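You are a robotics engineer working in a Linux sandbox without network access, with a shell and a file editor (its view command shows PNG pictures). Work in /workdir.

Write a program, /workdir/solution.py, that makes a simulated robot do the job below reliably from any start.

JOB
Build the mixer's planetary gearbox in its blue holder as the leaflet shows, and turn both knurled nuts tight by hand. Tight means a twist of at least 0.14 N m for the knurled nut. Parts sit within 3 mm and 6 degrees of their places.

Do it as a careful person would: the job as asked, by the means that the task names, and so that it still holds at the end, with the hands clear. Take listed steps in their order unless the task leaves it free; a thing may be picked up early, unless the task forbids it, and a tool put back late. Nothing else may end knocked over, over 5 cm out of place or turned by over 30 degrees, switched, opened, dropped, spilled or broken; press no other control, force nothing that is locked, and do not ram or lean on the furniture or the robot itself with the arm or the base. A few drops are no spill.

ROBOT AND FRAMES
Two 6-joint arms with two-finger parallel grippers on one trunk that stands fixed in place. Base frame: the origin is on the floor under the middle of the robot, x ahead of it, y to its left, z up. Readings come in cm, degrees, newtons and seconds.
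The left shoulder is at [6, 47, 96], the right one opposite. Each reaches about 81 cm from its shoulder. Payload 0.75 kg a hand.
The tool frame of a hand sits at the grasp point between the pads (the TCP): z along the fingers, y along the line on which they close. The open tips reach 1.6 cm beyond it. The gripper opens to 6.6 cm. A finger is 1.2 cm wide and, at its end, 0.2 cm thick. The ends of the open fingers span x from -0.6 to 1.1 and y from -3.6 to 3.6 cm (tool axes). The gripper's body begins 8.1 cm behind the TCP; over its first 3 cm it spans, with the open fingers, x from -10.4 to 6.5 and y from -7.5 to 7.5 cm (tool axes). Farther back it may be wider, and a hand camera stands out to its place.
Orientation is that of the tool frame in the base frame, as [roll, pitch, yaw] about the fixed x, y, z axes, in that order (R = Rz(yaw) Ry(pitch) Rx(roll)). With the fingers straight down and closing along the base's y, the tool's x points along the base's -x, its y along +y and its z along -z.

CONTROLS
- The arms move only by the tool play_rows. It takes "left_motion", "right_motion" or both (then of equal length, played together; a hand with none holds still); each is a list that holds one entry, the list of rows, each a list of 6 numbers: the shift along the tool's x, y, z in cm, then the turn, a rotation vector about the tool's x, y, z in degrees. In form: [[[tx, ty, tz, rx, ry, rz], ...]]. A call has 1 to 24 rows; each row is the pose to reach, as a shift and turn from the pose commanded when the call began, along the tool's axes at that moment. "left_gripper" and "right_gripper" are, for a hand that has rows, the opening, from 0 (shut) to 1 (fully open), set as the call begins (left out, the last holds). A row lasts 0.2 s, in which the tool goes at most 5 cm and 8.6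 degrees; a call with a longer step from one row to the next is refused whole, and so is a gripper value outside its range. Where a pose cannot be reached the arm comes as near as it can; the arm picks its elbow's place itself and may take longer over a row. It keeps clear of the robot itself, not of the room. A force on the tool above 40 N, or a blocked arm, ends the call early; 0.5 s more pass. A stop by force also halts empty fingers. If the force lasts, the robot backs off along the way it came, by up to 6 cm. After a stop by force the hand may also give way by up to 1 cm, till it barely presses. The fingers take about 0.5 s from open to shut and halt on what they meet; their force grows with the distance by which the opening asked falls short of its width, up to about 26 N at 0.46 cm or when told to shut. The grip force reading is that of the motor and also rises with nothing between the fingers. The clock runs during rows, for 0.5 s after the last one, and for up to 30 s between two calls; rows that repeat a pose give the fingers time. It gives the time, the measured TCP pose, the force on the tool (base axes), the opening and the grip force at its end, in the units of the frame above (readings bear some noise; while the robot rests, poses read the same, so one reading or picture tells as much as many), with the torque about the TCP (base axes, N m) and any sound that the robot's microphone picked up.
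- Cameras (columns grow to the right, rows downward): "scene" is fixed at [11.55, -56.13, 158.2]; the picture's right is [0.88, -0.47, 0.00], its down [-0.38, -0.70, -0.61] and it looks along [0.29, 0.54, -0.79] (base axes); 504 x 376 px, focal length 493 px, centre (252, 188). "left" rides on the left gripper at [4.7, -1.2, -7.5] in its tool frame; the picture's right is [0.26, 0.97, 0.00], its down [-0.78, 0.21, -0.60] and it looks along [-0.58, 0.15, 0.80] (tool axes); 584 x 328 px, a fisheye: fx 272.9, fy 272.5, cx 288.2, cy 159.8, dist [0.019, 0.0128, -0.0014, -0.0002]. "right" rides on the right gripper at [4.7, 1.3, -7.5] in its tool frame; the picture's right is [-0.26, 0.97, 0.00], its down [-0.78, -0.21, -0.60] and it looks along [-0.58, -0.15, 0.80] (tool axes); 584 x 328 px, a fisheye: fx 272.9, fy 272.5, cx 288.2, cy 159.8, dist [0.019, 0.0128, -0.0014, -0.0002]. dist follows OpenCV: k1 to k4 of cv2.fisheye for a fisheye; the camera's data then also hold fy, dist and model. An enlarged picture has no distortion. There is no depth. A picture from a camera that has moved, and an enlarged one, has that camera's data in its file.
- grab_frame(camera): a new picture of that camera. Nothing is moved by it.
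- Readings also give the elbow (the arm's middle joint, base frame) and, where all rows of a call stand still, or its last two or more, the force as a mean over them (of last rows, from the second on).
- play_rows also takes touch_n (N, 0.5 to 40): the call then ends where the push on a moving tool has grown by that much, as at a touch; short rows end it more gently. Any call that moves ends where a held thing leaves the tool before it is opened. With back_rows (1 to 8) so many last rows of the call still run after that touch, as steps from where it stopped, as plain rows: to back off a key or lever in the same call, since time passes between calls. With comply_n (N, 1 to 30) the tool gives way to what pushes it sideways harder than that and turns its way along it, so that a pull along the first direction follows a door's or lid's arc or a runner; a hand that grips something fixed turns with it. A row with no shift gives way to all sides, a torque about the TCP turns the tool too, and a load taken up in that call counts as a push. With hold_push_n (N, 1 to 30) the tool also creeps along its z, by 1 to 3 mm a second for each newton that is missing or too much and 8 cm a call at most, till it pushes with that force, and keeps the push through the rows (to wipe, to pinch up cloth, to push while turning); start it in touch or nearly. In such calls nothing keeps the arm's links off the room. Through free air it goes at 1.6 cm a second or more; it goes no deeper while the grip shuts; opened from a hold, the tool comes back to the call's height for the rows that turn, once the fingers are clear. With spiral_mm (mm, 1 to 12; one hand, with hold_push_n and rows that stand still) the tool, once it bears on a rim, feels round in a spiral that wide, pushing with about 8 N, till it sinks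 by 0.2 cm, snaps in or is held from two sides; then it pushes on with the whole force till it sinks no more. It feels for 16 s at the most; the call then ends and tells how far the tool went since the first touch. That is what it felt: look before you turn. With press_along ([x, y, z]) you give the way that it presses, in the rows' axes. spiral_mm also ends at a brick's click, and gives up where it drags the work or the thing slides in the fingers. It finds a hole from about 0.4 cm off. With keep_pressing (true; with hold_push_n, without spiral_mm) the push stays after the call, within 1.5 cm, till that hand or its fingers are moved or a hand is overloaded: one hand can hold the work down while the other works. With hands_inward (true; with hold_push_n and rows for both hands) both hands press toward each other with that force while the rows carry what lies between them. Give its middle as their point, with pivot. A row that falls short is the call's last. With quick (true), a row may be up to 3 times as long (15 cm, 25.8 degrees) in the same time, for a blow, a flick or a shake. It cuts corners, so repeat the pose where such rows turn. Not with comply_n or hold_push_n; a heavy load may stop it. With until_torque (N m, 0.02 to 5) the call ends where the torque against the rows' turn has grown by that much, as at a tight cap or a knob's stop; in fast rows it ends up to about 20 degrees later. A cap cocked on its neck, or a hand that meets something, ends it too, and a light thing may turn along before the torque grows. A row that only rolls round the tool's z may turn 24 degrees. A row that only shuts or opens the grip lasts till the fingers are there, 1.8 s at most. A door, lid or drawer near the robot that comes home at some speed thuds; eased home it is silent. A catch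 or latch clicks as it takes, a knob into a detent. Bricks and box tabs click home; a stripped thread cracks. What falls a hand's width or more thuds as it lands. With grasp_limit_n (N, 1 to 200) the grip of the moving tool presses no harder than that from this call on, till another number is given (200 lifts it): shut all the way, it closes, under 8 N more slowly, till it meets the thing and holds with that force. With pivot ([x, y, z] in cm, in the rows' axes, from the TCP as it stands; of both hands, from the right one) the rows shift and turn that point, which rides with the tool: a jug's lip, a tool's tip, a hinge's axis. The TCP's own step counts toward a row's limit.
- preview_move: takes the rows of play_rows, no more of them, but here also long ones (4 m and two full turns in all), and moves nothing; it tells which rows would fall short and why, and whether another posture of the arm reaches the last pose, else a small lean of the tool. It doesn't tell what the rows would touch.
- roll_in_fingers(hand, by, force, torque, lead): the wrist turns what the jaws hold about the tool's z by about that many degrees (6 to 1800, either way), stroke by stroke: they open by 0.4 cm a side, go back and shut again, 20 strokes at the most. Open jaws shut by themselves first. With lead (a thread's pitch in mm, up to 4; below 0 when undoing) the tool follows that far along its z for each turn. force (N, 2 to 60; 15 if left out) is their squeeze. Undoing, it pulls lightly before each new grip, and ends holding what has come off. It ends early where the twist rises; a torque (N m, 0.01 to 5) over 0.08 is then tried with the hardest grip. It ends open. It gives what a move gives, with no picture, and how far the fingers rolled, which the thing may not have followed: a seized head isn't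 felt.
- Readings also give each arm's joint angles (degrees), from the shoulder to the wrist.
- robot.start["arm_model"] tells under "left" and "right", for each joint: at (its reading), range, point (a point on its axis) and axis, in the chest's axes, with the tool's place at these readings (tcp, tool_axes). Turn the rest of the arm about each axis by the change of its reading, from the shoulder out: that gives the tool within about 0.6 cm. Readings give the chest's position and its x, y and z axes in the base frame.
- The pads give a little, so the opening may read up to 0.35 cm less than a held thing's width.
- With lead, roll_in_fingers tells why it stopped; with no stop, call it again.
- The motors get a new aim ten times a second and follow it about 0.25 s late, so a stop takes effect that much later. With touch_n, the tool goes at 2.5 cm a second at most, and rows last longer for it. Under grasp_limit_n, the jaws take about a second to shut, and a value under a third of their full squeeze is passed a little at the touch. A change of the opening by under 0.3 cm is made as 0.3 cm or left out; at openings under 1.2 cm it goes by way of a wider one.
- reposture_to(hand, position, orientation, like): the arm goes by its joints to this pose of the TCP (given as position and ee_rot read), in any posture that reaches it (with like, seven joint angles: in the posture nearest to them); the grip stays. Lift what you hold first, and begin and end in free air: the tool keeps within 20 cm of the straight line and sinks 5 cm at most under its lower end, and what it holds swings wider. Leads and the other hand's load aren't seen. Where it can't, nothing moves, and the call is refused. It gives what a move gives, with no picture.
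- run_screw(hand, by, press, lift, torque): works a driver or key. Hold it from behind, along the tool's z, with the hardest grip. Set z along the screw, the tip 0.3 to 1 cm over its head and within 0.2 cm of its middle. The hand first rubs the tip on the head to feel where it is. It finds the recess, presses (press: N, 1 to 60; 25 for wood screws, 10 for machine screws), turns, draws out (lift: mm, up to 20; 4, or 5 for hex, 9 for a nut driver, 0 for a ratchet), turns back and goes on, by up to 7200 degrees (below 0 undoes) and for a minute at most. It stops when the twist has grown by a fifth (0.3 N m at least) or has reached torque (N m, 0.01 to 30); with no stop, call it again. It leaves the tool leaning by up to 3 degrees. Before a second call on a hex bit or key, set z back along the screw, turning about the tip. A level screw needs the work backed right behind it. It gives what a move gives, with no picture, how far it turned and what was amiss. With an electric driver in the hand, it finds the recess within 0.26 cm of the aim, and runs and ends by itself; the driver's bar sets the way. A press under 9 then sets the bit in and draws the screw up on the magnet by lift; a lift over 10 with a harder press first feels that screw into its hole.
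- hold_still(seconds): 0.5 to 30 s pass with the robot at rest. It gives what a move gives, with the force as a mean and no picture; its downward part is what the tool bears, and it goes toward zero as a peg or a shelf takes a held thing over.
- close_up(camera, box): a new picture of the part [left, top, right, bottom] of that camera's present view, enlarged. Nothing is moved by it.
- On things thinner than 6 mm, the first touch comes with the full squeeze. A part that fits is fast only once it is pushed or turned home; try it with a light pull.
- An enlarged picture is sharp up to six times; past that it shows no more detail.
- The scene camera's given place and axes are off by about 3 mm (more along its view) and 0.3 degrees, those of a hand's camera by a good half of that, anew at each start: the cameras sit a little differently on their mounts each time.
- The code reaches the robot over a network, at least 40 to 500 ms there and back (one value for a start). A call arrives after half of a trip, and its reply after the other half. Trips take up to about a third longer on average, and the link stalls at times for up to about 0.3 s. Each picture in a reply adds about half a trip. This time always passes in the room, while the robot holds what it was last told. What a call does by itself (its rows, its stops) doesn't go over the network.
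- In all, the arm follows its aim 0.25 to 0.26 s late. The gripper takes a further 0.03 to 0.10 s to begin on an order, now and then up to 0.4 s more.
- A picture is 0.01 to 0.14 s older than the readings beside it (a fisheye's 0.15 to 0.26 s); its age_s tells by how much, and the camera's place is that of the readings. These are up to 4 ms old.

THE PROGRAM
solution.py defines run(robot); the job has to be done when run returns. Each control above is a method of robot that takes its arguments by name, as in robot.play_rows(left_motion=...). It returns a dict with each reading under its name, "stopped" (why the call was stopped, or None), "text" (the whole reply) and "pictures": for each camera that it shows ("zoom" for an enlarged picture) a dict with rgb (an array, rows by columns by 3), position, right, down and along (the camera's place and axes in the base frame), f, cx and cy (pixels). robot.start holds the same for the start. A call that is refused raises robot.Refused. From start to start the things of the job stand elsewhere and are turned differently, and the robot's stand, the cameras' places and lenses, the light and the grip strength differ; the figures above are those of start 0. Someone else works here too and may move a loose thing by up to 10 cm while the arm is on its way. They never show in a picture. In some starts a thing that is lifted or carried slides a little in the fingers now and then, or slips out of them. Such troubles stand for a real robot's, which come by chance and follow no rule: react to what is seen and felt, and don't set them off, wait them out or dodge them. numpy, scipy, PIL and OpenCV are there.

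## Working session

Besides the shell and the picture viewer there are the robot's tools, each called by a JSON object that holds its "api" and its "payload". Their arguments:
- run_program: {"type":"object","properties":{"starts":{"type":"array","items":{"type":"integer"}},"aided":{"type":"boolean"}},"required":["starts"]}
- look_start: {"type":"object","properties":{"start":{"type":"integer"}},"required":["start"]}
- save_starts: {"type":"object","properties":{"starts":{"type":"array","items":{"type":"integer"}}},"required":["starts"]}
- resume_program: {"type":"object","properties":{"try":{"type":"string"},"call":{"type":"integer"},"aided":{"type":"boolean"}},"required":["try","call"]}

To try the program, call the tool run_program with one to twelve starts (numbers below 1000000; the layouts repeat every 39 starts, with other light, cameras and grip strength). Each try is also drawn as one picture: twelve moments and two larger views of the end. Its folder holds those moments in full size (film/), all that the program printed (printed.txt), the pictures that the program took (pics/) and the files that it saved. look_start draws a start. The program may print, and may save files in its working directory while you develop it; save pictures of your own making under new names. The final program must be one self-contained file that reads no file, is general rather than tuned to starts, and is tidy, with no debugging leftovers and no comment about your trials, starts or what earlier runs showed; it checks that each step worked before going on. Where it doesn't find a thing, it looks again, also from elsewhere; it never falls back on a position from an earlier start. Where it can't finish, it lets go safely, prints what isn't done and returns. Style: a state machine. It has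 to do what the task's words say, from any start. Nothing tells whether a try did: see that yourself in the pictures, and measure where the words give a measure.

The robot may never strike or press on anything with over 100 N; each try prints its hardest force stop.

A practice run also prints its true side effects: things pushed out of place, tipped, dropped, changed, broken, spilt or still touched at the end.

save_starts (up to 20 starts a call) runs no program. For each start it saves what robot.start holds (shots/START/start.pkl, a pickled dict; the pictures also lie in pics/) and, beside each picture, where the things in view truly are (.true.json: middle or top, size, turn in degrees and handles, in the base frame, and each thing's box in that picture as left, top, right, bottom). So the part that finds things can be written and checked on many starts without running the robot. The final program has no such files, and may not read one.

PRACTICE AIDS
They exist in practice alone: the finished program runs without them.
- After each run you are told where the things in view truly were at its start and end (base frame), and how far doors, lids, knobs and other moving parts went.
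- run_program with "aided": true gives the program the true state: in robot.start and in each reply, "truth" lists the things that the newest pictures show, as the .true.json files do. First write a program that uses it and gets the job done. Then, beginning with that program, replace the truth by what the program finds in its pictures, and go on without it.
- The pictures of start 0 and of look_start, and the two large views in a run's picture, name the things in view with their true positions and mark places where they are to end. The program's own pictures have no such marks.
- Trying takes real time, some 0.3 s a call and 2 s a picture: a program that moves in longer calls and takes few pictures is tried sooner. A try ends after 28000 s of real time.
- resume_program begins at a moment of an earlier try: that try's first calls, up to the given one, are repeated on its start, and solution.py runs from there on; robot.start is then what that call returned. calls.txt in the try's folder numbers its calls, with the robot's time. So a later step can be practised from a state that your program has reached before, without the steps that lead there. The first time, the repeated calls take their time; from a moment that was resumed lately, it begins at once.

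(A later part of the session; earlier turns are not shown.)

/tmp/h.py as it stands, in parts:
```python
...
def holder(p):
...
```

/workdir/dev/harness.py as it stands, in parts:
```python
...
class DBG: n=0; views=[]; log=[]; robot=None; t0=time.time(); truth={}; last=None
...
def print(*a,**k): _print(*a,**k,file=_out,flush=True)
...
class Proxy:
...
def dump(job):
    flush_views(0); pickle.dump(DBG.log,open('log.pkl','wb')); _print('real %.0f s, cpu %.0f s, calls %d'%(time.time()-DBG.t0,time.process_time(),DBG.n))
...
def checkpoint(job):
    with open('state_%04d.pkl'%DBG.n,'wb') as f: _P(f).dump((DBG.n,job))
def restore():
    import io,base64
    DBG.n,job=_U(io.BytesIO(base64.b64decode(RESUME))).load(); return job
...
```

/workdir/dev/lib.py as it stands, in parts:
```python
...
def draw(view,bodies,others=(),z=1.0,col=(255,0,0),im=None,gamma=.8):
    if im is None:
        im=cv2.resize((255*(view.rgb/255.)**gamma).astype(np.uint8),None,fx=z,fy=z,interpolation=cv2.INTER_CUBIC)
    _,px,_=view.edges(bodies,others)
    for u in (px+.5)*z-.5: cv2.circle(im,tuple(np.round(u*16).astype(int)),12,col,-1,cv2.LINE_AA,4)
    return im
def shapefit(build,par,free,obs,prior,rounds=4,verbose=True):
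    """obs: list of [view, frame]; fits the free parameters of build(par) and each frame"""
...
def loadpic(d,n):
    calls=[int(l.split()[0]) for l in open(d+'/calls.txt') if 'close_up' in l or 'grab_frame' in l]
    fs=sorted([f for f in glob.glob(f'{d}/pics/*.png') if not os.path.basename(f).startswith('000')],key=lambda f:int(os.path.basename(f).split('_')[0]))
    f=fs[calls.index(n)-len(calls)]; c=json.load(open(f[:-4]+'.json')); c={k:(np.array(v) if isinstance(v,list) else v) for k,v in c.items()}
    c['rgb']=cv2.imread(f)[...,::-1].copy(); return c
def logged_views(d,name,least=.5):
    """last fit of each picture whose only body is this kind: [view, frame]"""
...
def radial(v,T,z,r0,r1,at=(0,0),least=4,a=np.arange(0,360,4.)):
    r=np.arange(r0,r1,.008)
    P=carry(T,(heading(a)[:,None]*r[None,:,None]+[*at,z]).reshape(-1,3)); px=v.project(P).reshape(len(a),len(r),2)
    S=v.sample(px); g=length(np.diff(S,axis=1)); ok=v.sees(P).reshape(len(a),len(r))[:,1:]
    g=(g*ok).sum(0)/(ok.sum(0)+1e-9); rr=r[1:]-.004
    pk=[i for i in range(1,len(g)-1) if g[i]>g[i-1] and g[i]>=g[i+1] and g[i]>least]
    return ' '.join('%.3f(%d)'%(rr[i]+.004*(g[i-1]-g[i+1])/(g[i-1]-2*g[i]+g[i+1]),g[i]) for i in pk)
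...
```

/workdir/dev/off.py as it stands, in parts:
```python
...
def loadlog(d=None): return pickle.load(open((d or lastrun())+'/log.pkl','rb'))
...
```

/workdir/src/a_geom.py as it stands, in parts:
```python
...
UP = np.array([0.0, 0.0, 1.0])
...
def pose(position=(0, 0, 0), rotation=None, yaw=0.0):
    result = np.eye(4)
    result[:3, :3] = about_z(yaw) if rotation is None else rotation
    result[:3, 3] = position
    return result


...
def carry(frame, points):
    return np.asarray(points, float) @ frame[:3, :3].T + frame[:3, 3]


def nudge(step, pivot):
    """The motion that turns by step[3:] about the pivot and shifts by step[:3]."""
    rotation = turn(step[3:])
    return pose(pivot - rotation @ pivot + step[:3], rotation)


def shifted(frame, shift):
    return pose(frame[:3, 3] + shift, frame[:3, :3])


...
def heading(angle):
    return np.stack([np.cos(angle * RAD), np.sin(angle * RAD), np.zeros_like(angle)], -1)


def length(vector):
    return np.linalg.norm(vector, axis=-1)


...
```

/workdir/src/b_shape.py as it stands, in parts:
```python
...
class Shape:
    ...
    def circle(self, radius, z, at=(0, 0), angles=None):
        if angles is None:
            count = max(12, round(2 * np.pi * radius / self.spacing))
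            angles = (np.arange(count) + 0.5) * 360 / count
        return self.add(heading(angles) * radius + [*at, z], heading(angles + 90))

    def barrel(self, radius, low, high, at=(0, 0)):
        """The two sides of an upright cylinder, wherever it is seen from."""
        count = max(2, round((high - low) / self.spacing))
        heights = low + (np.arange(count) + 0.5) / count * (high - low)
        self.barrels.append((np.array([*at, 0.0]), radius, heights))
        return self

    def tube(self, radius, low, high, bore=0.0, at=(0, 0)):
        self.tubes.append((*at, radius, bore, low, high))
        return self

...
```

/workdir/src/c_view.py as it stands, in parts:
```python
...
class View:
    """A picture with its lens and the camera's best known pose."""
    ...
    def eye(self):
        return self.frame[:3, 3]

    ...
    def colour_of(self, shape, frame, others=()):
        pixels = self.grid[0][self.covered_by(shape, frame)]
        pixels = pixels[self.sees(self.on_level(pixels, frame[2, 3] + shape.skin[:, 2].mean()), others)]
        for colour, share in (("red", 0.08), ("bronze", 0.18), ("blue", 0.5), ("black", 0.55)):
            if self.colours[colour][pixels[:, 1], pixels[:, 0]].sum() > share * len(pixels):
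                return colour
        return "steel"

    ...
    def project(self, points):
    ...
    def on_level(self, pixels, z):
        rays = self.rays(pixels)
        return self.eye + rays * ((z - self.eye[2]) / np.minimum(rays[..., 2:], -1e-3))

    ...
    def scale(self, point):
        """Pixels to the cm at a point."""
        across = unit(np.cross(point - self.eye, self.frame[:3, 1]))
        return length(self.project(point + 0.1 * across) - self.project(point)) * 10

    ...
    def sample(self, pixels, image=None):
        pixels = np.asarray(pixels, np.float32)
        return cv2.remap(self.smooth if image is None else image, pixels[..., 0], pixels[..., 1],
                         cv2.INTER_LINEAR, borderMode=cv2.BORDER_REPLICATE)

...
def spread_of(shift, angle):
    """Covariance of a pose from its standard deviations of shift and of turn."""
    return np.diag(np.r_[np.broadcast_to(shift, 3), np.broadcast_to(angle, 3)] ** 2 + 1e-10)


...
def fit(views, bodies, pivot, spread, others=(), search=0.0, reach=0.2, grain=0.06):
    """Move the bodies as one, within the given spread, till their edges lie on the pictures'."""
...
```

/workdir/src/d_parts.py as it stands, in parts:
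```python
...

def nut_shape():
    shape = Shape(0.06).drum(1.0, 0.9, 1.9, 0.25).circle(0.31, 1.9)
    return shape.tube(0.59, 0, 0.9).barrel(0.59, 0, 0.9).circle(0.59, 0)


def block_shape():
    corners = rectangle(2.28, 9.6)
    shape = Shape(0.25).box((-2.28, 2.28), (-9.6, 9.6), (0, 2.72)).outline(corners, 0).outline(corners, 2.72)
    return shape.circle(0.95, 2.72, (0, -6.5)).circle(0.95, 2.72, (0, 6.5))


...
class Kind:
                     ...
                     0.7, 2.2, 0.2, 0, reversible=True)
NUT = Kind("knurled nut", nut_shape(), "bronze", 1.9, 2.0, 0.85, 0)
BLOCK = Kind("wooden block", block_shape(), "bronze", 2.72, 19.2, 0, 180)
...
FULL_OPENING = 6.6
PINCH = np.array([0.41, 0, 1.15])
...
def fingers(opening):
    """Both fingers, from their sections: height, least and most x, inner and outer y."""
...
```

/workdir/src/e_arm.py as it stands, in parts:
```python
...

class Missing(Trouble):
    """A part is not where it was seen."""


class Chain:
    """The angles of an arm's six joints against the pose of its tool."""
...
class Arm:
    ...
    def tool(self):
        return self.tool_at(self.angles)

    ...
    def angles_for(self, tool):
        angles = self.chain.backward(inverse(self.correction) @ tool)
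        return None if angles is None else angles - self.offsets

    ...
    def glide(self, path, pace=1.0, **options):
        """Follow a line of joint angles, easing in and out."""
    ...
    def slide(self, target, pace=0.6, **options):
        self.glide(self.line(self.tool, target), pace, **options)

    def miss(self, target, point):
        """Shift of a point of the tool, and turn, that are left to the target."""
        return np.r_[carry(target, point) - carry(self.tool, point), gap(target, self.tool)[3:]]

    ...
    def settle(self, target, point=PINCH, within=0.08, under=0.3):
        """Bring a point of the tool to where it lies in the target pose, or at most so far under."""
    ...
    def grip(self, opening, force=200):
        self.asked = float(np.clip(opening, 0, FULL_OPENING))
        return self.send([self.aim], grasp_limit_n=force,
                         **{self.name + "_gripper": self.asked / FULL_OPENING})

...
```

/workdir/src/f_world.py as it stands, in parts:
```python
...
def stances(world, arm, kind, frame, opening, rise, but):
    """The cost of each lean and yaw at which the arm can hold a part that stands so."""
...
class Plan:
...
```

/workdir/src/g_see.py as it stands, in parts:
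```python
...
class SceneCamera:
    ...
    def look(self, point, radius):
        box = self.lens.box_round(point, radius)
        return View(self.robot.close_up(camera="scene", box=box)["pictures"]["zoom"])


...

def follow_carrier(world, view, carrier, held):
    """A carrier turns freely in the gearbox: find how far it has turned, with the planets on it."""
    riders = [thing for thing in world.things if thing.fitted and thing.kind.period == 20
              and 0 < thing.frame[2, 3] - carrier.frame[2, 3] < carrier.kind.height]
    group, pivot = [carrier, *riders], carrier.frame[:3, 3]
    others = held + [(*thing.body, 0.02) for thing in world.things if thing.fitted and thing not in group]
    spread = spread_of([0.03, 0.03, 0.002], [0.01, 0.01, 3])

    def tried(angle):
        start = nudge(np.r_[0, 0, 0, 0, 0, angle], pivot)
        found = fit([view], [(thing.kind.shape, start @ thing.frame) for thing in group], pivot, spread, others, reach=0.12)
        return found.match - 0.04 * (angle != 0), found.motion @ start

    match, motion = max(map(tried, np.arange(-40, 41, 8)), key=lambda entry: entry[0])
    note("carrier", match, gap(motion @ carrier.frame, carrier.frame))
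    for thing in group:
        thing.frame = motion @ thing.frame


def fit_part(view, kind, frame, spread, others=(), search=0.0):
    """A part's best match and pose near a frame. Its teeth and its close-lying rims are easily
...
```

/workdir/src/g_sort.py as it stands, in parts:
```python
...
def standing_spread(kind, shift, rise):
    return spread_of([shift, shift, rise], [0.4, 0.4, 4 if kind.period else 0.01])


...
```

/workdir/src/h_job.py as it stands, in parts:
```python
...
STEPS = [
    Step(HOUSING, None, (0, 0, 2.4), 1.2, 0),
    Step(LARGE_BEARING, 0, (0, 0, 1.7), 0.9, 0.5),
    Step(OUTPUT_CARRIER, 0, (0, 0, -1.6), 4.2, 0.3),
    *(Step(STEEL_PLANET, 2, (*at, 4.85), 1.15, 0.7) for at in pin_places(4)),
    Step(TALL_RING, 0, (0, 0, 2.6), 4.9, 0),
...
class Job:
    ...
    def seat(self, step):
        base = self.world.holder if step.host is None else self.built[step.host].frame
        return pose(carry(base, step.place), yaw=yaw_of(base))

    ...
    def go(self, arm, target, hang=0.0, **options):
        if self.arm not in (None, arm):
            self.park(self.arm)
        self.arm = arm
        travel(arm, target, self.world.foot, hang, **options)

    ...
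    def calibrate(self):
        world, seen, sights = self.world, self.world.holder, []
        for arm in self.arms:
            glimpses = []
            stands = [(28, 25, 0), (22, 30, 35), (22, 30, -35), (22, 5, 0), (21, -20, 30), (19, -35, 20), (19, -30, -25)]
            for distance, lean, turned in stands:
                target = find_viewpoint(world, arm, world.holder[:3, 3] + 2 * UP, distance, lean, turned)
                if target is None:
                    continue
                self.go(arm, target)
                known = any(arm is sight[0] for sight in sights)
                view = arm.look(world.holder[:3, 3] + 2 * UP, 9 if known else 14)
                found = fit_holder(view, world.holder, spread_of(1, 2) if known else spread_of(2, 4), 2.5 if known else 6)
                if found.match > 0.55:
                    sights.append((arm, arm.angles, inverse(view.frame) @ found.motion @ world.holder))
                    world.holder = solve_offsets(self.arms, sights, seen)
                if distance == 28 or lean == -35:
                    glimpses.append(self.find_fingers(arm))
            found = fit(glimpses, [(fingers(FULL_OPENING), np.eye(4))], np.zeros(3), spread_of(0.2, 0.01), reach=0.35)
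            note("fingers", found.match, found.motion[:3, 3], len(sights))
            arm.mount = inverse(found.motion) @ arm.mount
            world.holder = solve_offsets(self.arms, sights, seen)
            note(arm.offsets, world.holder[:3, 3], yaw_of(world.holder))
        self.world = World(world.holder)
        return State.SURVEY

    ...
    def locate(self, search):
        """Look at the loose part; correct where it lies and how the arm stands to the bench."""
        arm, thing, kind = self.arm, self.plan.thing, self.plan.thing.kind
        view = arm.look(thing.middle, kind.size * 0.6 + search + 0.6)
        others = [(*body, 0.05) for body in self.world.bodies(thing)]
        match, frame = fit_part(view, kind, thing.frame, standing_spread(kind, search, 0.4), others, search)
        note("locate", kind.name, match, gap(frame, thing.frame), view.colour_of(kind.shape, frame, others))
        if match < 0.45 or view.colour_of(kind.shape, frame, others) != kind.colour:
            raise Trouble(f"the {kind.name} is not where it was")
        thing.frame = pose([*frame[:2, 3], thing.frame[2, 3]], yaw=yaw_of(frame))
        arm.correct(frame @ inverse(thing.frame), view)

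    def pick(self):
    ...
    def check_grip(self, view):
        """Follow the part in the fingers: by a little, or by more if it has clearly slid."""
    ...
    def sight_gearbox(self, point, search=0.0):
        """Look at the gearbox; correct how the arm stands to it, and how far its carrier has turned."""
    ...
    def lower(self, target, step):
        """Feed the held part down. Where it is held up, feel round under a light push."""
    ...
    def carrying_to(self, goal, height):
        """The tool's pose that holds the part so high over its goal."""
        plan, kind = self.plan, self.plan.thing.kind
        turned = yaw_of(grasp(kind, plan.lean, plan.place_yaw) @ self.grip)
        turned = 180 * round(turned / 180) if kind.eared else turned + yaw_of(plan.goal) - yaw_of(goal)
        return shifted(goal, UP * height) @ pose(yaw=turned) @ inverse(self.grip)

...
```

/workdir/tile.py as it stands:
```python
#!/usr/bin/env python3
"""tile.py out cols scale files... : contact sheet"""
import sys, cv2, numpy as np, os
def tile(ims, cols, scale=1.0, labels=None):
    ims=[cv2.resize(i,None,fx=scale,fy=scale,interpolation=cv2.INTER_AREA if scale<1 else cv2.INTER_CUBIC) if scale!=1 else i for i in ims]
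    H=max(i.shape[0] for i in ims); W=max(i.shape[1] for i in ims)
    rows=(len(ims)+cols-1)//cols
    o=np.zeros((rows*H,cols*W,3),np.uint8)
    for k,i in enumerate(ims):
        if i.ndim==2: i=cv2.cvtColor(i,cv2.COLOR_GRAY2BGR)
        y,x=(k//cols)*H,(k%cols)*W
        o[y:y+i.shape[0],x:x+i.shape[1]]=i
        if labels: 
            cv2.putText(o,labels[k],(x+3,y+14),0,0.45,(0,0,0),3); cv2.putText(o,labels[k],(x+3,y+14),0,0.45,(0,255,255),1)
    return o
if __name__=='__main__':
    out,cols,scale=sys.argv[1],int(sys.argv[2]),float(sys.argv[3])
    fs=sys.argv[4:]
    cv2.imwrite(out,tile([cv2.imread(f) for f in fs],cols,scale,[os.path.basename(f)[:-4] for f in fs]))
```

View /workdir/v/a.png

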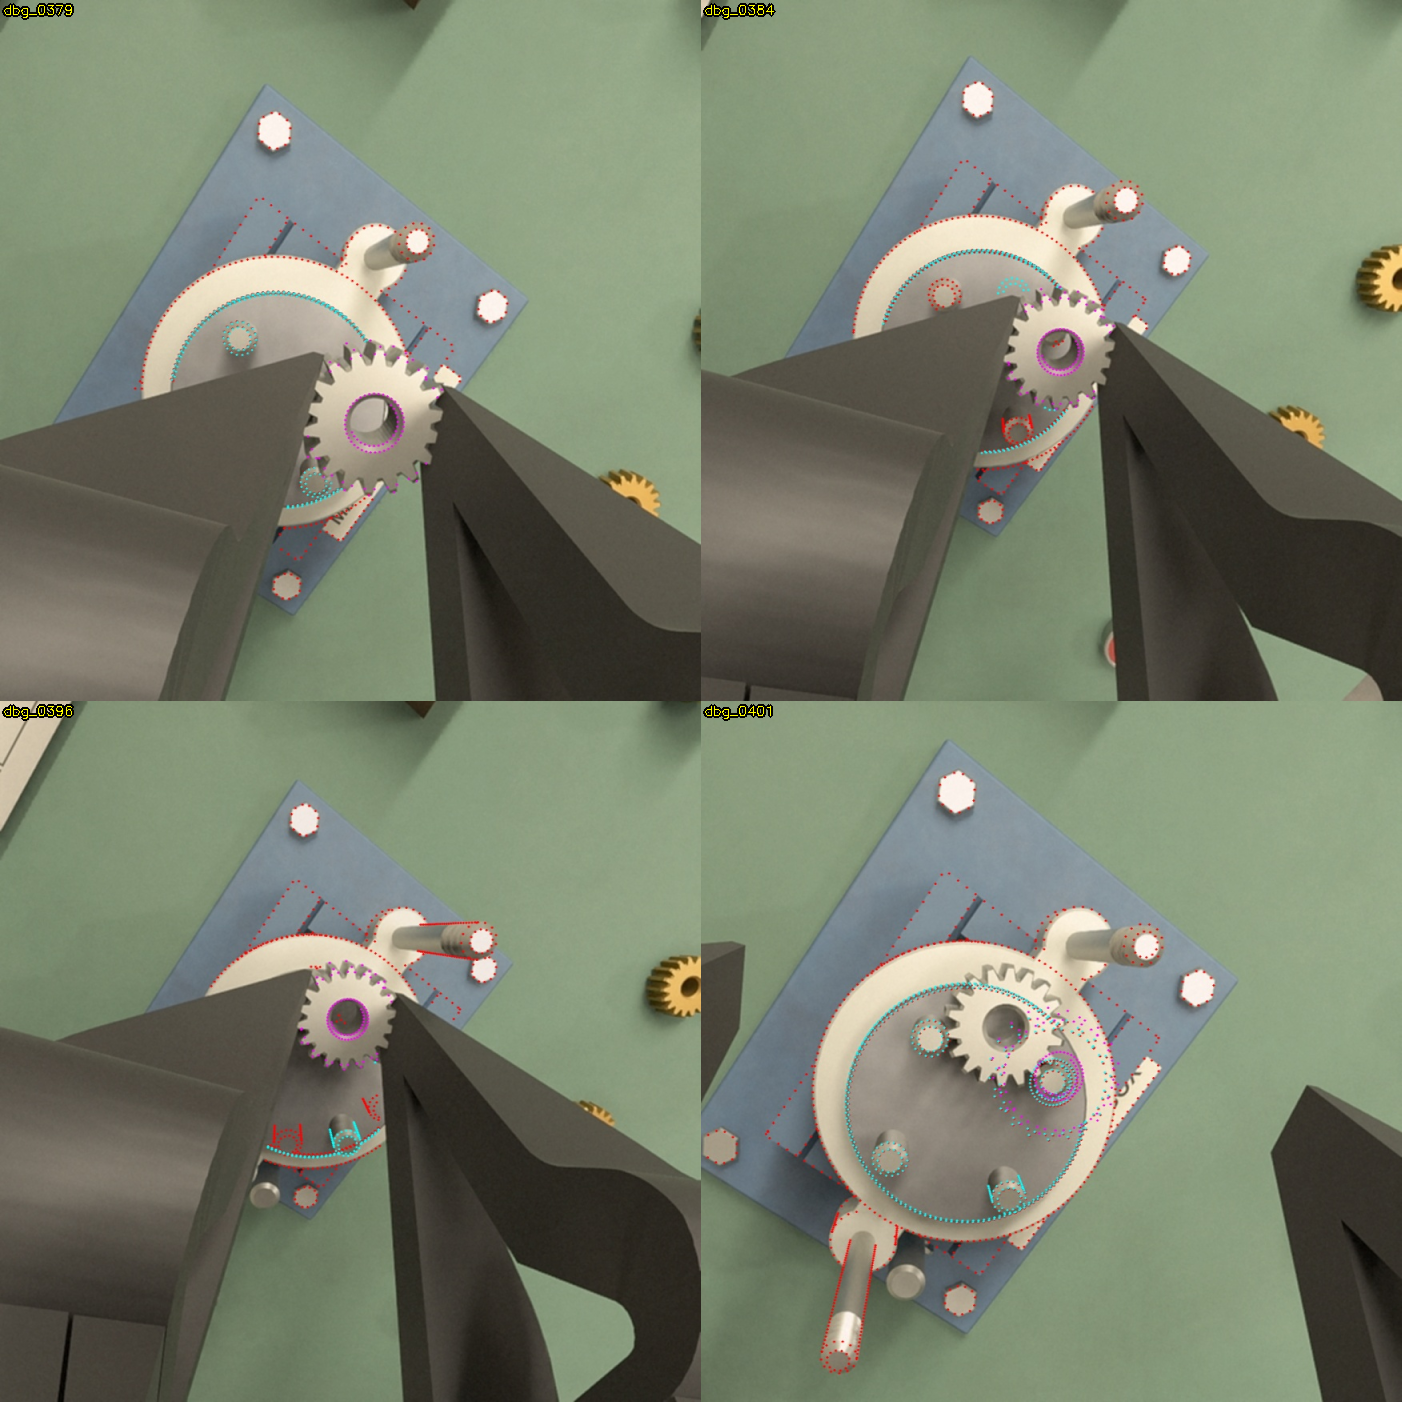

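```bash
cd /workdir; python3 - <<'E'
import re
def sub(f,a,b,n=1):
    s=open(f).read(); assert a in s,(f,a); open(f,'w').write(s.replace(a,b,n))
sub('src/g_see.py',"return found.match - 0.04 * (angle != 0), found.motion @ start","return (found.match - 0.25) * found.count - 6 * (angle != 0), found.motion @ start")
sub('src/g_see.py','''def follow_carrier(''','''def fit_fingers(views):
    """Where the open fingers are in views that are placed in the tool's frame."""
    def tried(share):
        start = pose(share * (views[0].eye - PINCH))
        found = fit(views, [(fingers(FULL_OPENING), start)], np.zeros(3), spread_of(0.25, 0.01),
                    search=0.6, reach=0.25)
        found.motion = found.motion @ start
        return found

    return max(map(tried, np.linspace(-0.06, 0.06, 5)), key=lambda found: found.match)


def follow_carrier(''')
sub('src/h_job.py',"found = fit(glimpses, [(fingers(FULL_OPENING), np.eye(4))], np.zeros(3), spread_of(0.2, 0.01), reach=0.35)","found = fit_fingers(glimpses)")
sub('src/h_job.py',"if match < 0.45 or view.colour_of(kind.shape, frame, others) != kind.colour:","colours = {view.colour_of(kind.shape, frame, others), kind.colour}\n        if match < 0.45 or (len(colours) > 1 and colours != {\"steel\", \"black\"}):")
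sub('src/e_arm.py','''class Missing(Trouble):
    """A part is not where it was seen."""


''','')
open('dev/lib.py','a').write('''
def load_state(d,n):
    import io,types
    class U(pickle.Unpickler):
        def find_class(s,m,name): return globals()[name] if name in globals() and isinstance(globals()[name],type) and m not in('numpy',) and not m.startswith('numpy') else super().find_class(m,name)
        def persistent_load(s,p):
            if p[0]=='robot': return None
            if p[0]=='g': return globals()[p[1]]
            if p[0]=='e': return globals()[p[1]][p[2]]
            return View({**p[2],'rgb':np.zeros((328,584,3) if p[2].get('model')=='fisheye' else (376,504,3),np.uint8)})
    return U(open('%s/state_%04d.pkl'%(d,n),'rb')).load()[1]
def note(*a): print(*[('%.2f'%x if isinstance(x,(float,np.floating)) else x) for x in a])
np.set_printoptions(precision=2, suppress=True, linewidth=220)
''')
E
python3 - <<'E'
exec(open('/workdir/dev/lib.py').read())
for d in sorted(glob.glob('runs/026_start*')):
  L=[l for l in loadlog(d) if 'fit' in l and l['bodies'][0][0]==6.6]
  for k in (0,2):
    vs=[View(loadpic(d,l['fit']),l['frame']) for l in L[k:k+2]]
    f=fit_fingers(vs); print(d,'%.2f'%f.match,f.motion[:3,3],L[k]['motion'][:3,3])
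for d,n in (('runs/026_start1',970),('runs/026_start2',995),('runs/026_start5',904)):
    job=load_state(d,n); print(d,job.world.holder[:3,3])
    for step in STEPS[-2:]:
        for arm in job.arms:
            arm.correction=np.eye(4)
            c=stances(job.world,arm,NUT,job.seat(step),3.0,1,None)
            out=[]
            for lean in (-50,-40,-30,-20,-10,0,10,20,30,40,50):
                ys=[y for l,y in c if l==lean]; out.append('%d:%d'%(lean,10*len(ys)))
            print(step.place[1],arm.name,*out)
E
```

```text
runs/026_start0 0.92 [-0.1  -0.24  0.  ] [-0.1  -0.24  0.  ]
runs/026_start0 0.92 [-0.11 -0.02 -0.12] [-0.11 -0.02 -0.12]
runs/026_start1 0.95 [0.08 0.12 0.28] [0.08 0.12 0.28]
runs/026_start1 0.93 [-0.03  0.08 -0.14] [-0.03  0.07 -0.14]
runs/026_start14 0.93 [-0.02 -0.01  0.16] [-0.02 -0.01  0.16]
runs/026_start14 0.92 [-0.14  0.16 -0.24] [-0.14  0.16 -0.24]
runs/026_start2 0.94 [ 0.04  0.01 -0.28] [ 0.04  0.01 -0.28]
runs/026_start2 0.93 [-0.18 -0.04 -0.18] [-0.18 -0.04 -0.18]
runs/026_start3 0.93 [-0.1   0.    0.15] [-0.1   0.    0.15]
runs/026_start3 0.94 [-0.16 -0.06 -0.09] [-0.16 -0.06 -0.09]
runs/026_start5 0.95 [-0.18  0.02  0.17] [-0.18  0.02  0.17]
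runs/026_start5 0.92 [ 0.14 -0.   -0.44] [ 0.14 -0.   -0.43]
runs/026_start7 0.94 [ 0.38 -0.21 -0.32] [0.15 0.04 0.22]
runs/026_start7 0.95 [-0.18 -0.02 -0.28] [-0.18 -0.02 -0.28]
runs/026_start8 0.94 [-0.1   0.21 -0.04] [-0.1   0.21 -0.03]
runs/026_start8 0.93 [-0.08 -0.12  0.06] [-0.08 -0.12  0.06]
runs/026_start1 [45.36 -3.97 74.01]
-3.42 left -50:120 -40:140 -30:140 -20:120 -10:90 0:0 10:70 20:130 30:150 40:150 50:120
-3.42 right -50:100 -40:130 -30:140 -20:140 -10:120 0:0 10:110 20:150 30:150 40:160 50:120
3.42 left -50:70 -40:80 -30:60 -20:0 -10:0 0:0 10:0 20:0 30:80 40:100 50:60
3.42 right -50:130 -40:170 -30:210 -20:210 -10:270 0:340 10:340 20:240 30:220 40:200 50:140
runs/026_start2 [45.16  1.07 74.  ]
-3.42 left -50:130 -40:150 -30:180 -20:180 -10:200 0:340 10:230 20:200 30:190 40:190 50:130
-3.42 right -50:80 -40:100 -30:100 -20:60 -10:0 0:0 10:0 20:70 30:110 40:130 50:100
3.42 left -50:90 -40:110 -30:110 -20:100 -10:20 0:0 10:0 20:110 30:130 40:130 50:100
3.42 right -50:140 -40:150 -30:150 -20:160 -10:160 0:90 10:170 20:170 30:170 40:160 50:140
runs/026_start5 [45.27  0.5  74.  ]
-3.42 left -50:90 -40:110 -30:110 -20:90 -10:0 0:0 10:0 20:100 30:130 40:120 50:100
-3.42 right -50:120 -40:160 -30:160 -20:160 -10:160 0:200 10:180 20:180 30:180 40:160 50:130
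3.42 left -50:130 -40:150 -30:170 -20:180 -10:180 0:340 10:210 20:190 30:190 40:180 50:140
3.42 right -50:90 -40:100 -30:110 -20:80 -10:0 0:0 10:0 20:80 30:120 40:130 50:90
```

```bash
cd /workdir; cat > dev/n1.py <<'E'
def nut_truth(job,tag):
    for x in DBG.last or []:
        if x['name']=='knurled nut' and x['centre'][2]>78: print('   ',tag,'truth',x['centre'],x['foot_top_z'],'yaw',x['yaw'],'tilt',x['tilt'],{k:v for k,v in x.items() if k not in('name','centre','foot_top_z','yaw','tilt','box','size')})
def arc(costs,lean):
    best=[]
    for y0 in range(0,360,10):
        run=list(itertools.takewhile(lambda y:(lean,y%360) in costs,range(y0,y0-200,-10)))
        if len(run)>len(best): best=run
    return best
def run(robot):
    DBG.robot=robot=Proxy(robot); job=restore()
    try:
        world=job.world; step=job.step; seat=job.seat(step); best=None
        for arm in job.arms:
            arm.correction=np.eye(4)
            costs=stances(world,arm,NUT,seat,3.0,2,None)
            for thing in [t for t in world.things if t.kind is NUT]:
                picks=stances(world,arm,NUT,thing.frame,3.6,5,thing)
                for lean in (-30,):
                    a=arc(costs,lean); p=[(c,y) for (l,y),c in picks.items() if l==lean]
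                    if p and a and (best is None or len(a)>len(best[0])): best=(a,Plan(arm,thing,shifted(seat,UP*.6),lean,min(p)[1],a[1],0,step))
        yaws,job.plan=best; plan=job.plan; arm=plan.arm; yaws=yaws[1:-1]; note('arc',yaws)
        job.pick()
        target=lambda h: job.carrying_to(job.seat(step),h)
        def watch(search=0.):
            job.check_grip(job.sight_gearbox(seat[:3,3]+UP*.8,search)); miss=arm.miss(target(0),job.grip[:3,3]); note('seen',miss); 
            v=arm.look(seat[:3,3]+UP*2.2,1.2); nut_truth(job,'')
        arm.correction=np.eye(4); job.go(arm,target(2.6),1.4); watch(1.)
        arm.settle(target(1.4),job.grip[:3,3],.12); watch()
        job.lower(target,step); watch()
        checkpoint(job)
        def frame(): return arm.tool@job.grip
        start=arm.tool; pivot=seat[:3,3]
        for k in range(1,len(yaws)//3+1):
            path=[arm.angles_for(nudge(np.r_[0,0,-.05,0,0,-a],pivot)@start) for a in np.linspace(30*k-30,30*k,7)[1:]]
            arm.glide(path,.6); note('turned',30*k,frame()[:3,3]-pivot,arm.force,arm.torque,arm.opening)
            arm.look(seat[:3,3]+UP*2.2,1.2); nut_truth(job,'')
        checkpoint(job)
        arm.grip(3.2); arm.look(seat[:3,3]+UP*2.2,1.2); nut_truth(job,'open')
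        arm.slide(shifted(arm.tool,UP*4),.3); arm.look(seat[:3,3]+UP*1.2,2); nut_truth(job,'away')
    except Exception: traceback.print_exc()
    finally: dump(job)
E
R=026_start1:970 ./mk harness n1; tail -3 runs/026_start1/calls.txt; sed -n 968,972p runs/026_start1/calls.txt
```

```text
968 1312.1 s play_rows
969 1313.1 s play_rows
970 1313.1 s close_up
968 1312.1 s play_rows
969 1313.1 s play_rows
970 1313.1 s close_up
```

{"api": "resume_program", "payload": {"try": "026_start1", "call": 970, "aided": true}}

```text
start 1: the program ran to its end; ended at 1319 s after 2 calls; force stops 0; side effects: none; picture: runs/027_start1/film.png
truly, at the start (base frame, cm): gearbox housing middle [35.1, 2.9, 77.8], turned -102.0 degrees; large ball bearing middle [44.6, 24.8, 74.4], turned -134.0 degrees; output carrier middle [37.1, -40.6, 77.0], turned 153.0 degrees; black planet carrier middle [48.2, -28.5, 77.3], turned -90.0 degrees; motor pinion middle [51.2, -4.5, 75.9], turned 167.0 degrees; steel planet gear middle [29.9, -7.4, 74.6], turned -117.0 degrees; steel planet gear middle [36.7, -24.3, 74.6], turned 77.0 degrees; steel planet gear middle [39.8, -32.7, 74.6], turned -87.0 degrees; steel planet gear middle [26.6, -16.4, 74.6], turned -68.0 degrees; bronze planet gear middle [36.6, -7.6, 74.5], turned 61.0 degrees; bronze planet gear middle [34.7, -11.9, 74.5], turned -2.0 degrees; bronze planet gear middle [43.7, -13.8, 74.5], turned 20.0 degrees; tall black ring gear middle [32.6, 23.1, 75.0], turned -164.0 degrees; short bronze ring gear middle [40.2, 13.6, 74.7], turned -173.0 degrees; gearbox end cover middle [53.7, 24.8, 74.8], turned 125.0 degrees; small ball bearing middle [58.0, -35.4, 74.4], turned 52.0 degrees
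truly, at the end (base frame, cm): gearbox housing middle [45.1, -4.5, 80.2], turned -90.0 degrees; large ball bearing middle [45.1, -4.5, 78.5], turned -24.0 degrees; output carrier middle [45.1, -4.5, 77.8], turned -31.0 degrees; black planet carrier middle [45.1, -4.5, 80.9], turned 8.0 degrees; steel planet gear middle [43.9, -3.7, 80.3], turned 126.0 degrees; steel planet gear middle [46.4, -5.2, 80.3], turned -43.0 degrees; steel planet gear middle [44.4, -5.8, 80.3], turned 161.0 degrees; steel planet gear middle [45.9, -3.2, 80.3], turned 153.0 degrees; bronze planet gear middle [46.6, -4.2, 81.9], turned 158.0 degrees; bronze planet gear middle [44.6, -5.9, 81.9], turned -89.0 degrees; bronze planet gear middle [44.2, -3.3, 81.9], turned 132.0 degrees; tall black ring gear middle [45.1, -4.5, 80.0], turned -90.0 degrees; short bronze ring gear middle [45.1, -4.5, 81.7], turned 90.0 degrees; gearbox end cover middle [45.1, -4.4, 83.3], turned 90.0 degrees; small ball bearing middle [45.1, -4.4, 83.7], turned 135.0 degrees; knurled nut middle [47.6, -14.9, 74.9], turned -88.0 degrees
Traceback (most recent call last):
  File "solution.py", line 1957, in run
    job.pick()
    ~~~~~~~~^^
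  File "solution.py", line 1648, in pick
    self.locate(1.7)
    ~~~~~~~~~~~^^^^^
  File "solution.py", line 1630, in locate
    raise Trouble(f"the {kind.name} is not where it was")
<run_path>.Trouble: the knurled nut is not where it was
real 1035 s, cpu 2 s, calls 972
```

```bash
cd /workdir; cat runs/027_start1/notes.txt; python3 tile.py v/a.png 2 0.8 runs/027_start1/dbg_0972.jpg runs/027_start1/film/$(ls runs/027_start1/film | tail -1) && echo ok
```

```text
970: arc [30, 20, 10, 0, -10]
970: == knurled nut right -30 110 30 0
972: locate knurled nut 0.45 [ 0.17  0.11 -0.98  0.05 -0.17 -0.  ] bronze
ok
```

View /workdir/v/a.png

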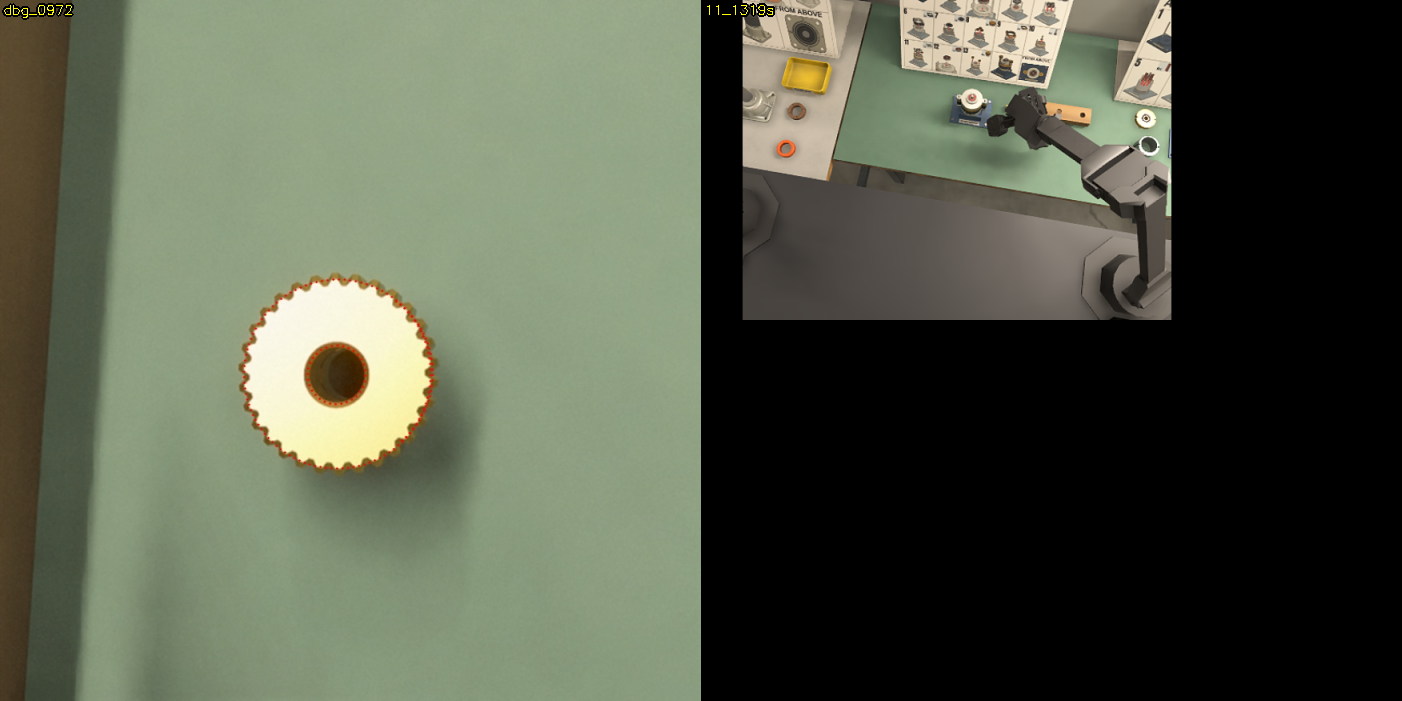

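```bash
cd /workdir; python3 - <<'E'
exec(open('/workdir/dev/lib.py').read())
from tile import tile
d='runs/027_start1'
l=[l for l in loadlog(d) if 'fit' in l][-1]
v=View(loadpic(d,972),l['frame']); T=l['bodies'][0][1]; T1=l['motion']@T
top=v.on_level(v.project(carry(T1,UP*1.9)),75.9); T=pose(top-UP*1.9)
print('dist',length(v.eye-top))
print(radial(v,T,1.9,.15,1.2))
a=np.arange(0,360,.5); 
for r in (.88,.92,.96):
    s=v.sample(v.project(carry(T,heading(a)*r+UP*1.9))[None])[0].sum(1); F=np.abs(np.fft.rfft(s-s.mean())); print(r,F[8:].argmax()+8,F[8:].max())
ims=[cv2.resize(v.rgb[210:410,180:380,::-1],None,fx=2,fy=2,interpolation=cv2.INTER_CUBIC)]
for d in ('runs/026_start1','runs/026_start2','runs/026_start5','runs/026_start7'):
    for vv,TT in logged_views(d,'NUT',.55)[:6]:
        if vv.colour_of(NUT.shape,TT)!='bronze': continue
        c=vv.project(carry(TT,UP)).astype(int); h=int(1.7*vv.scale(TT[:3,3]))
        if min(c)>h: ims.append(cv2.resize(vv.rgb[c[1]-h:c[1]+h,c[0]-h:c[0]+h,::-1],(400,400),interpolation=cv2.INTER_CUBIC))
cv2.imwrite('v/a.png',tile(ims[:8],4))
E
grep -h -A14 '"knurled nut"' shots/0/pics/*.true.json | tr -d ' \n' | cut -c1-600
```

```text
dist 13.399092399836704
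0.254(8) 0.300(35) 0.346(22) 0.905(25) 0.956(17)
0.88 29 47016.57
0.92 31 47831.676
0.96 29 20516.586
```

View /workdir/v/a.png

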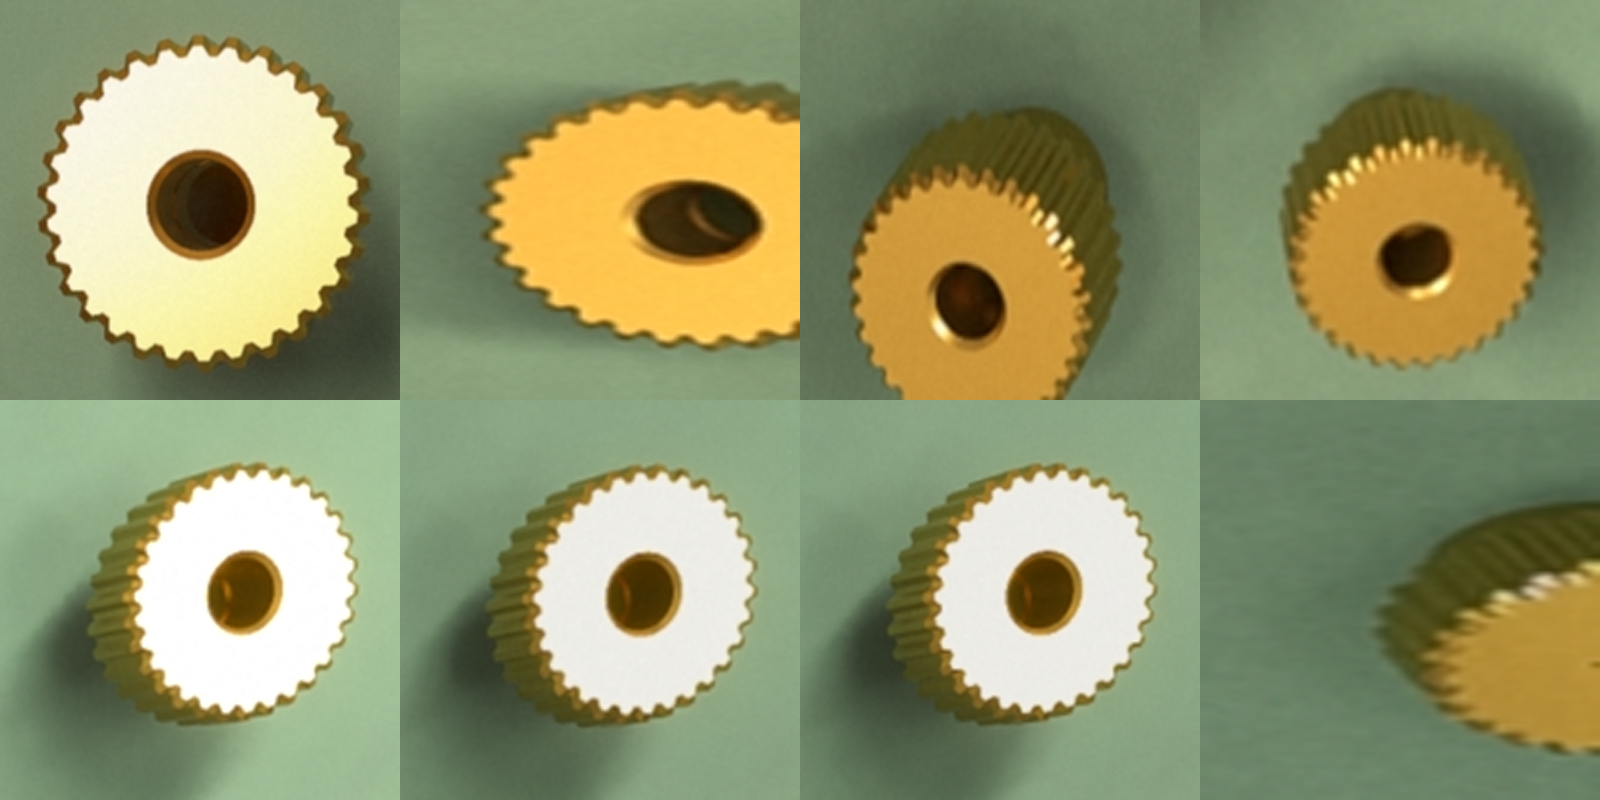

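```bash
cd /workdir; python3 - <<'E'
exec(open('/workdir/dev/lib.py').read())
from tile import tile
for f in glob.glob('shots/*/pics/*.true.json'):
    j=json.load(open(f)); j=j if isinstance(j,list) else list(j.values())[0]
    xs=[x for x in j if isinstance(x,dict) and x.get('name')=='knurled nut']
    if xs: print(xs[0]); break
def build(p):
    s=Shape(0.06).tube(0.92,p['low'],1.9,0.25).tube(p['rc'],0,p['low']).barrel(p['rc'],0,p['low']).circle(p['rc'],0)
    a=np.arange(30)*12.
    s.circle(p['t1'],1.9,angles=a).circle(p['r1'],1.9,angles=a+6).circle(1.0,p['zc'],angles=a).circle(1.0,p['low'],angles=a).barrel(.99,p['low'],p['zc'])
    return s.circle(p['b1'],1.9).circle(p['b2'],1.85)
par=dict(low=.9,rc=.59,t1=.95,r1=.88,zc=1.85,b1=.32,b2=.27)
obs=[]
for d in sorted(glob.glob('runs/026_start*'))+['runs/027_start1']:
    for vv,TT in logged_views(d,'NUT',.44):
        c=vv.project(carry(TT,UP)); 
        if (vv.colour_of(NUT.shape,TT)!='bronze' or vv.scale(TT[:3,3])<45 or length(c-vv.size/2)>120): continue
        if d.endswith('027_start1'): TT=pose(vv.on_level(vv.project(carry(TT,UP*1.9)),75.9)-UP*1.9)
        k=Kind('n',build(par),'bronze',1.9,2,.85,12)
        m,T=fit_part(vv,k,TT,standing_spread(k,.2,.4))
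        if m>.5: obs.append([vv,T])
print(len(obs))
for _ in range(2): par=shapefit(build,par,list(par),obs,spread_of([.2,.2,.3],[.5,.5,2]),rounds=3)
print([round(T[2,3]-74,2) for v,T in obs])
ims=[]
for vv,TT in obs[::max(1,len(obs)//7)][:7]+obs[-1:]:
    im=draw(vv,[(build(par),TT)],z=2); c=(vv.project(carry(TT,UP))*2).astype(int); h=int(3.2*vv.scale(TT[:3,3]))
    ims.append(cv2.resize(im[max(0,c[1]-h):c[1]+h,max(0,c[0]-h):c[0]+h,::-1],(400,400),interpolation=cv2.INTER_CUBIC))
cv2.imwrite('v/a.png',tile(ims[:8],4))
E
```

```text
Traceback (most recent call last):
  File "<stdin>", line 5, in <module>
TypeError: 'float' object is not iterable
```

```bash
cd /workdir; cat > /tmp/nutfit.py <<'E'
exec(open('/workdir/dev/lib.py').read())
from tile import tile
for l in loadlog('runs/027_start1'):
    for x in (l.get('r') or {}).get('truth',[]):
        if x['name']=='knurled nut': print(x)
def build(p):
    s=Shape(0.06).tube(0.92,p['low'],1.9,0.25).tube(p['rc'],0,p['low']).barrel(p['rc'],0,p['low']).circle(p['rc'],0)
    a=np.arange(30)*12.
    s.circle(p['t1'],1.9,angles=a).circle(p['r1'],1.9,angles=a+6).circle(1.0,p['zc'],angles=a).circle(1.0,p['low'],angles=a).barrel(.99,p['low'],p['zc'])
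    return s.circle(p['b1'],1.9).circle(p['b2'],1.85)
par=dict(low=.9,rc=.59,t1=.95,r1=.88,zc=1.85,b1=.32,b2=.27)
obs=[]
for d in sorted(glob.glob('runs/026_start*'))+['runs/027_start1']:
    for vv,TT in logged_views(d,'NUT',.44):
        c=vv.project(carry(TT,UP)); 
        if (vv.colour_of(NUT.shape,TT)!='bronze' or vv.scale(TT[:3,3])<45 or length(c-vv.size/2)>120): continue
        if d.endswith('027_start1'): TT=pose(vv.on_level(vv.project(carry(TT,UP*1.9)),75.9)-UP*1.9)
        k=Kind('n',build(par),'bronze',1.9,2,.85,12)
        m,T=fit_part(vv,k,TT,standing_spread(k,.2,.4))
        if m>.5: obs.append([vv,T])
print(len(obs))
for _ in range(2): par=shapefit(build,par,list(par),obs,spread_of([.2,.2,.3],[.5,.5,2]),rounds=3)
print([round(float(T[2,3]-74),2) for v,T in obs])
ims=[]
for vv,TT in obs[::max(1,len(obs)//7)][:7]+obs[-1:]:
    im=draw(vv,[(build(par),TT)],z=2); c=(vv.project(carry(TT,UP))*2).astype(int); h=int(3.2*vv.scale(TT[:3,3]))
    ims.append(cv2.resize(im[max(0,c[1]-h):c[1]+h,max(0,c[0]-h):c[0]+h,::-1],(400,400),interpolation=cv2.INTER_CUBIC))
cv2.imwrite('v/a.png',tile(ims[:8],4))
E
python3 /tmp/nutfit.py
```

```text
51
low=0.982 rc=0.586 t1=0.925 r1=0.884 zc=1.814 b1=0.314 b2=0.270 match 0.65
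low=0.990 rc=0.584 t1=0.925 r1=0.884 zc=1.815 b1=0.314 b2=0.270 match 0.65
[-0.06, 0.1, 0.11, 0.15, -0.06, 0.17, 0.17, 0.04, -0.11, 0.15, 0.01, -0.08, -0.01, -0.06, 0.15, 0.12, -0.04, -0.03, 0.15, 0.13, 0.03, -0.06, 0.01, 0.03, 0.08, 0.14, -0.02, 0.16, 0.13, -0.0, 0.06, 0.23, 0.1, 0.17, 0.22, 0.18, 0.2, 0.14, 0.23, 0.23, 0.22, 0.07, 0.09, 0.14, 0.16, 0.11, 0.03, -0.01, -0.05, 0.16, 0.01]
```

View /workdir/v/a.png

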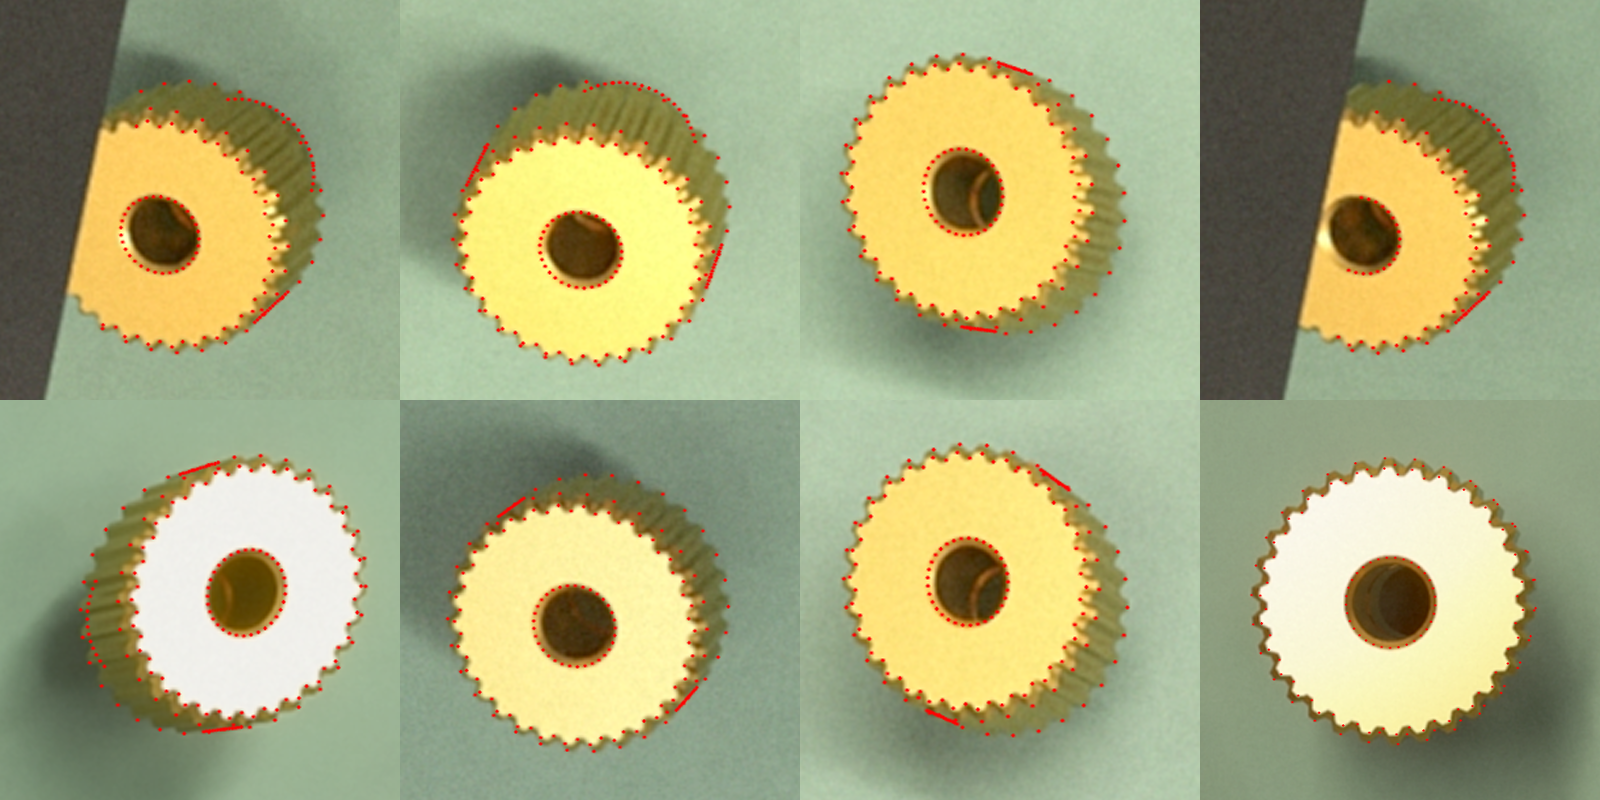

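```bash
cd /workdir; grep -l "knurled nut" -r shots runs/025_start0 --include=*.json | head -2; python3 - <<'E'
import pickle,glob
for d in glob.glob('runs/025_start*'):
    H,S=pickle.load(open(d+'/S.pkl','rb'))
    xs=[x for s in S for x in s['truth'] if x['name']=='knurled nut']
    if xs: print(xs[0]); break
E
```

```text
shots/8/pics/000_scene.true.json
shots/8/pics/000_right.true.json
```

```bash
cd /workdir; python3 -c "
import json
j=json.load(open('shots/8/pics/000_scene.true.json'))
for k,v in j.items():
    if isinstance(v,list):
        for x in v:
            if isinstance(x,dict) and 'nut' in x.get('name',''): print(x)
"
cat >> dev/ed.py <<'E'
def sub(f,a,b,n=1):
    f='/workdir/'+f; s=open(f).read(); assert a in s,(f,a); open(f,'w').write(s.replace(a,b,n))
def cut(f,a,b,new):
    """replace from a up to (not including) b"""
    f='/workdir/'+f; s=open(f).read(); i=s.index(a); j=s.index(b,i) if b else len(s); open(f,'w').write(s[:i]+new+s[j:])
E
python3 - <<'E'
exec(open('/workdir/dev/ed.py').read())
cut('src/d_parts.py','def nut_shape','def block_shape','''def nut_shape():
    ridges = np.arange(30) * 12.0
    shape = Shape(0.06).tube(0.88, 1.8, 1.9, 0.32).tube(0.93, 1.0, 1.81, 0.27).barrel(0.99, 1.0, 1.82)
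    for radius, z, angles in ((0.925, 1.9, ridges), (0.884, 1.9, ridges + 6), (1.0, 1.815, ridges),
                              (1.0, 1.0, ridges), (0.314, 1.9, None), (0.27, 1.85, None)):
        shape.circle(radius, z, angles=angles)
    return shape.tube(0.585, 0, 1.0).barrel(0.585, 0, 1.0).circle(0.585, 0)


''')
sub('src/d_parts.py','1.9, 2.0, 0.85, 0)','1.9, 2.0, 1.0, 12)')
E
R=026_start1:970 ./mk harness n1
```

```text
{'name': 'knurled nut', 'centre': [46.9, -14.1, 74.9], 'size': [2.0, 2.0, 1.9], 'yaw': 84.0, 'tilt': 0, 'foot_top_z': [74.0, 75.9], 'box': [311, 244, 322, 257]}
```

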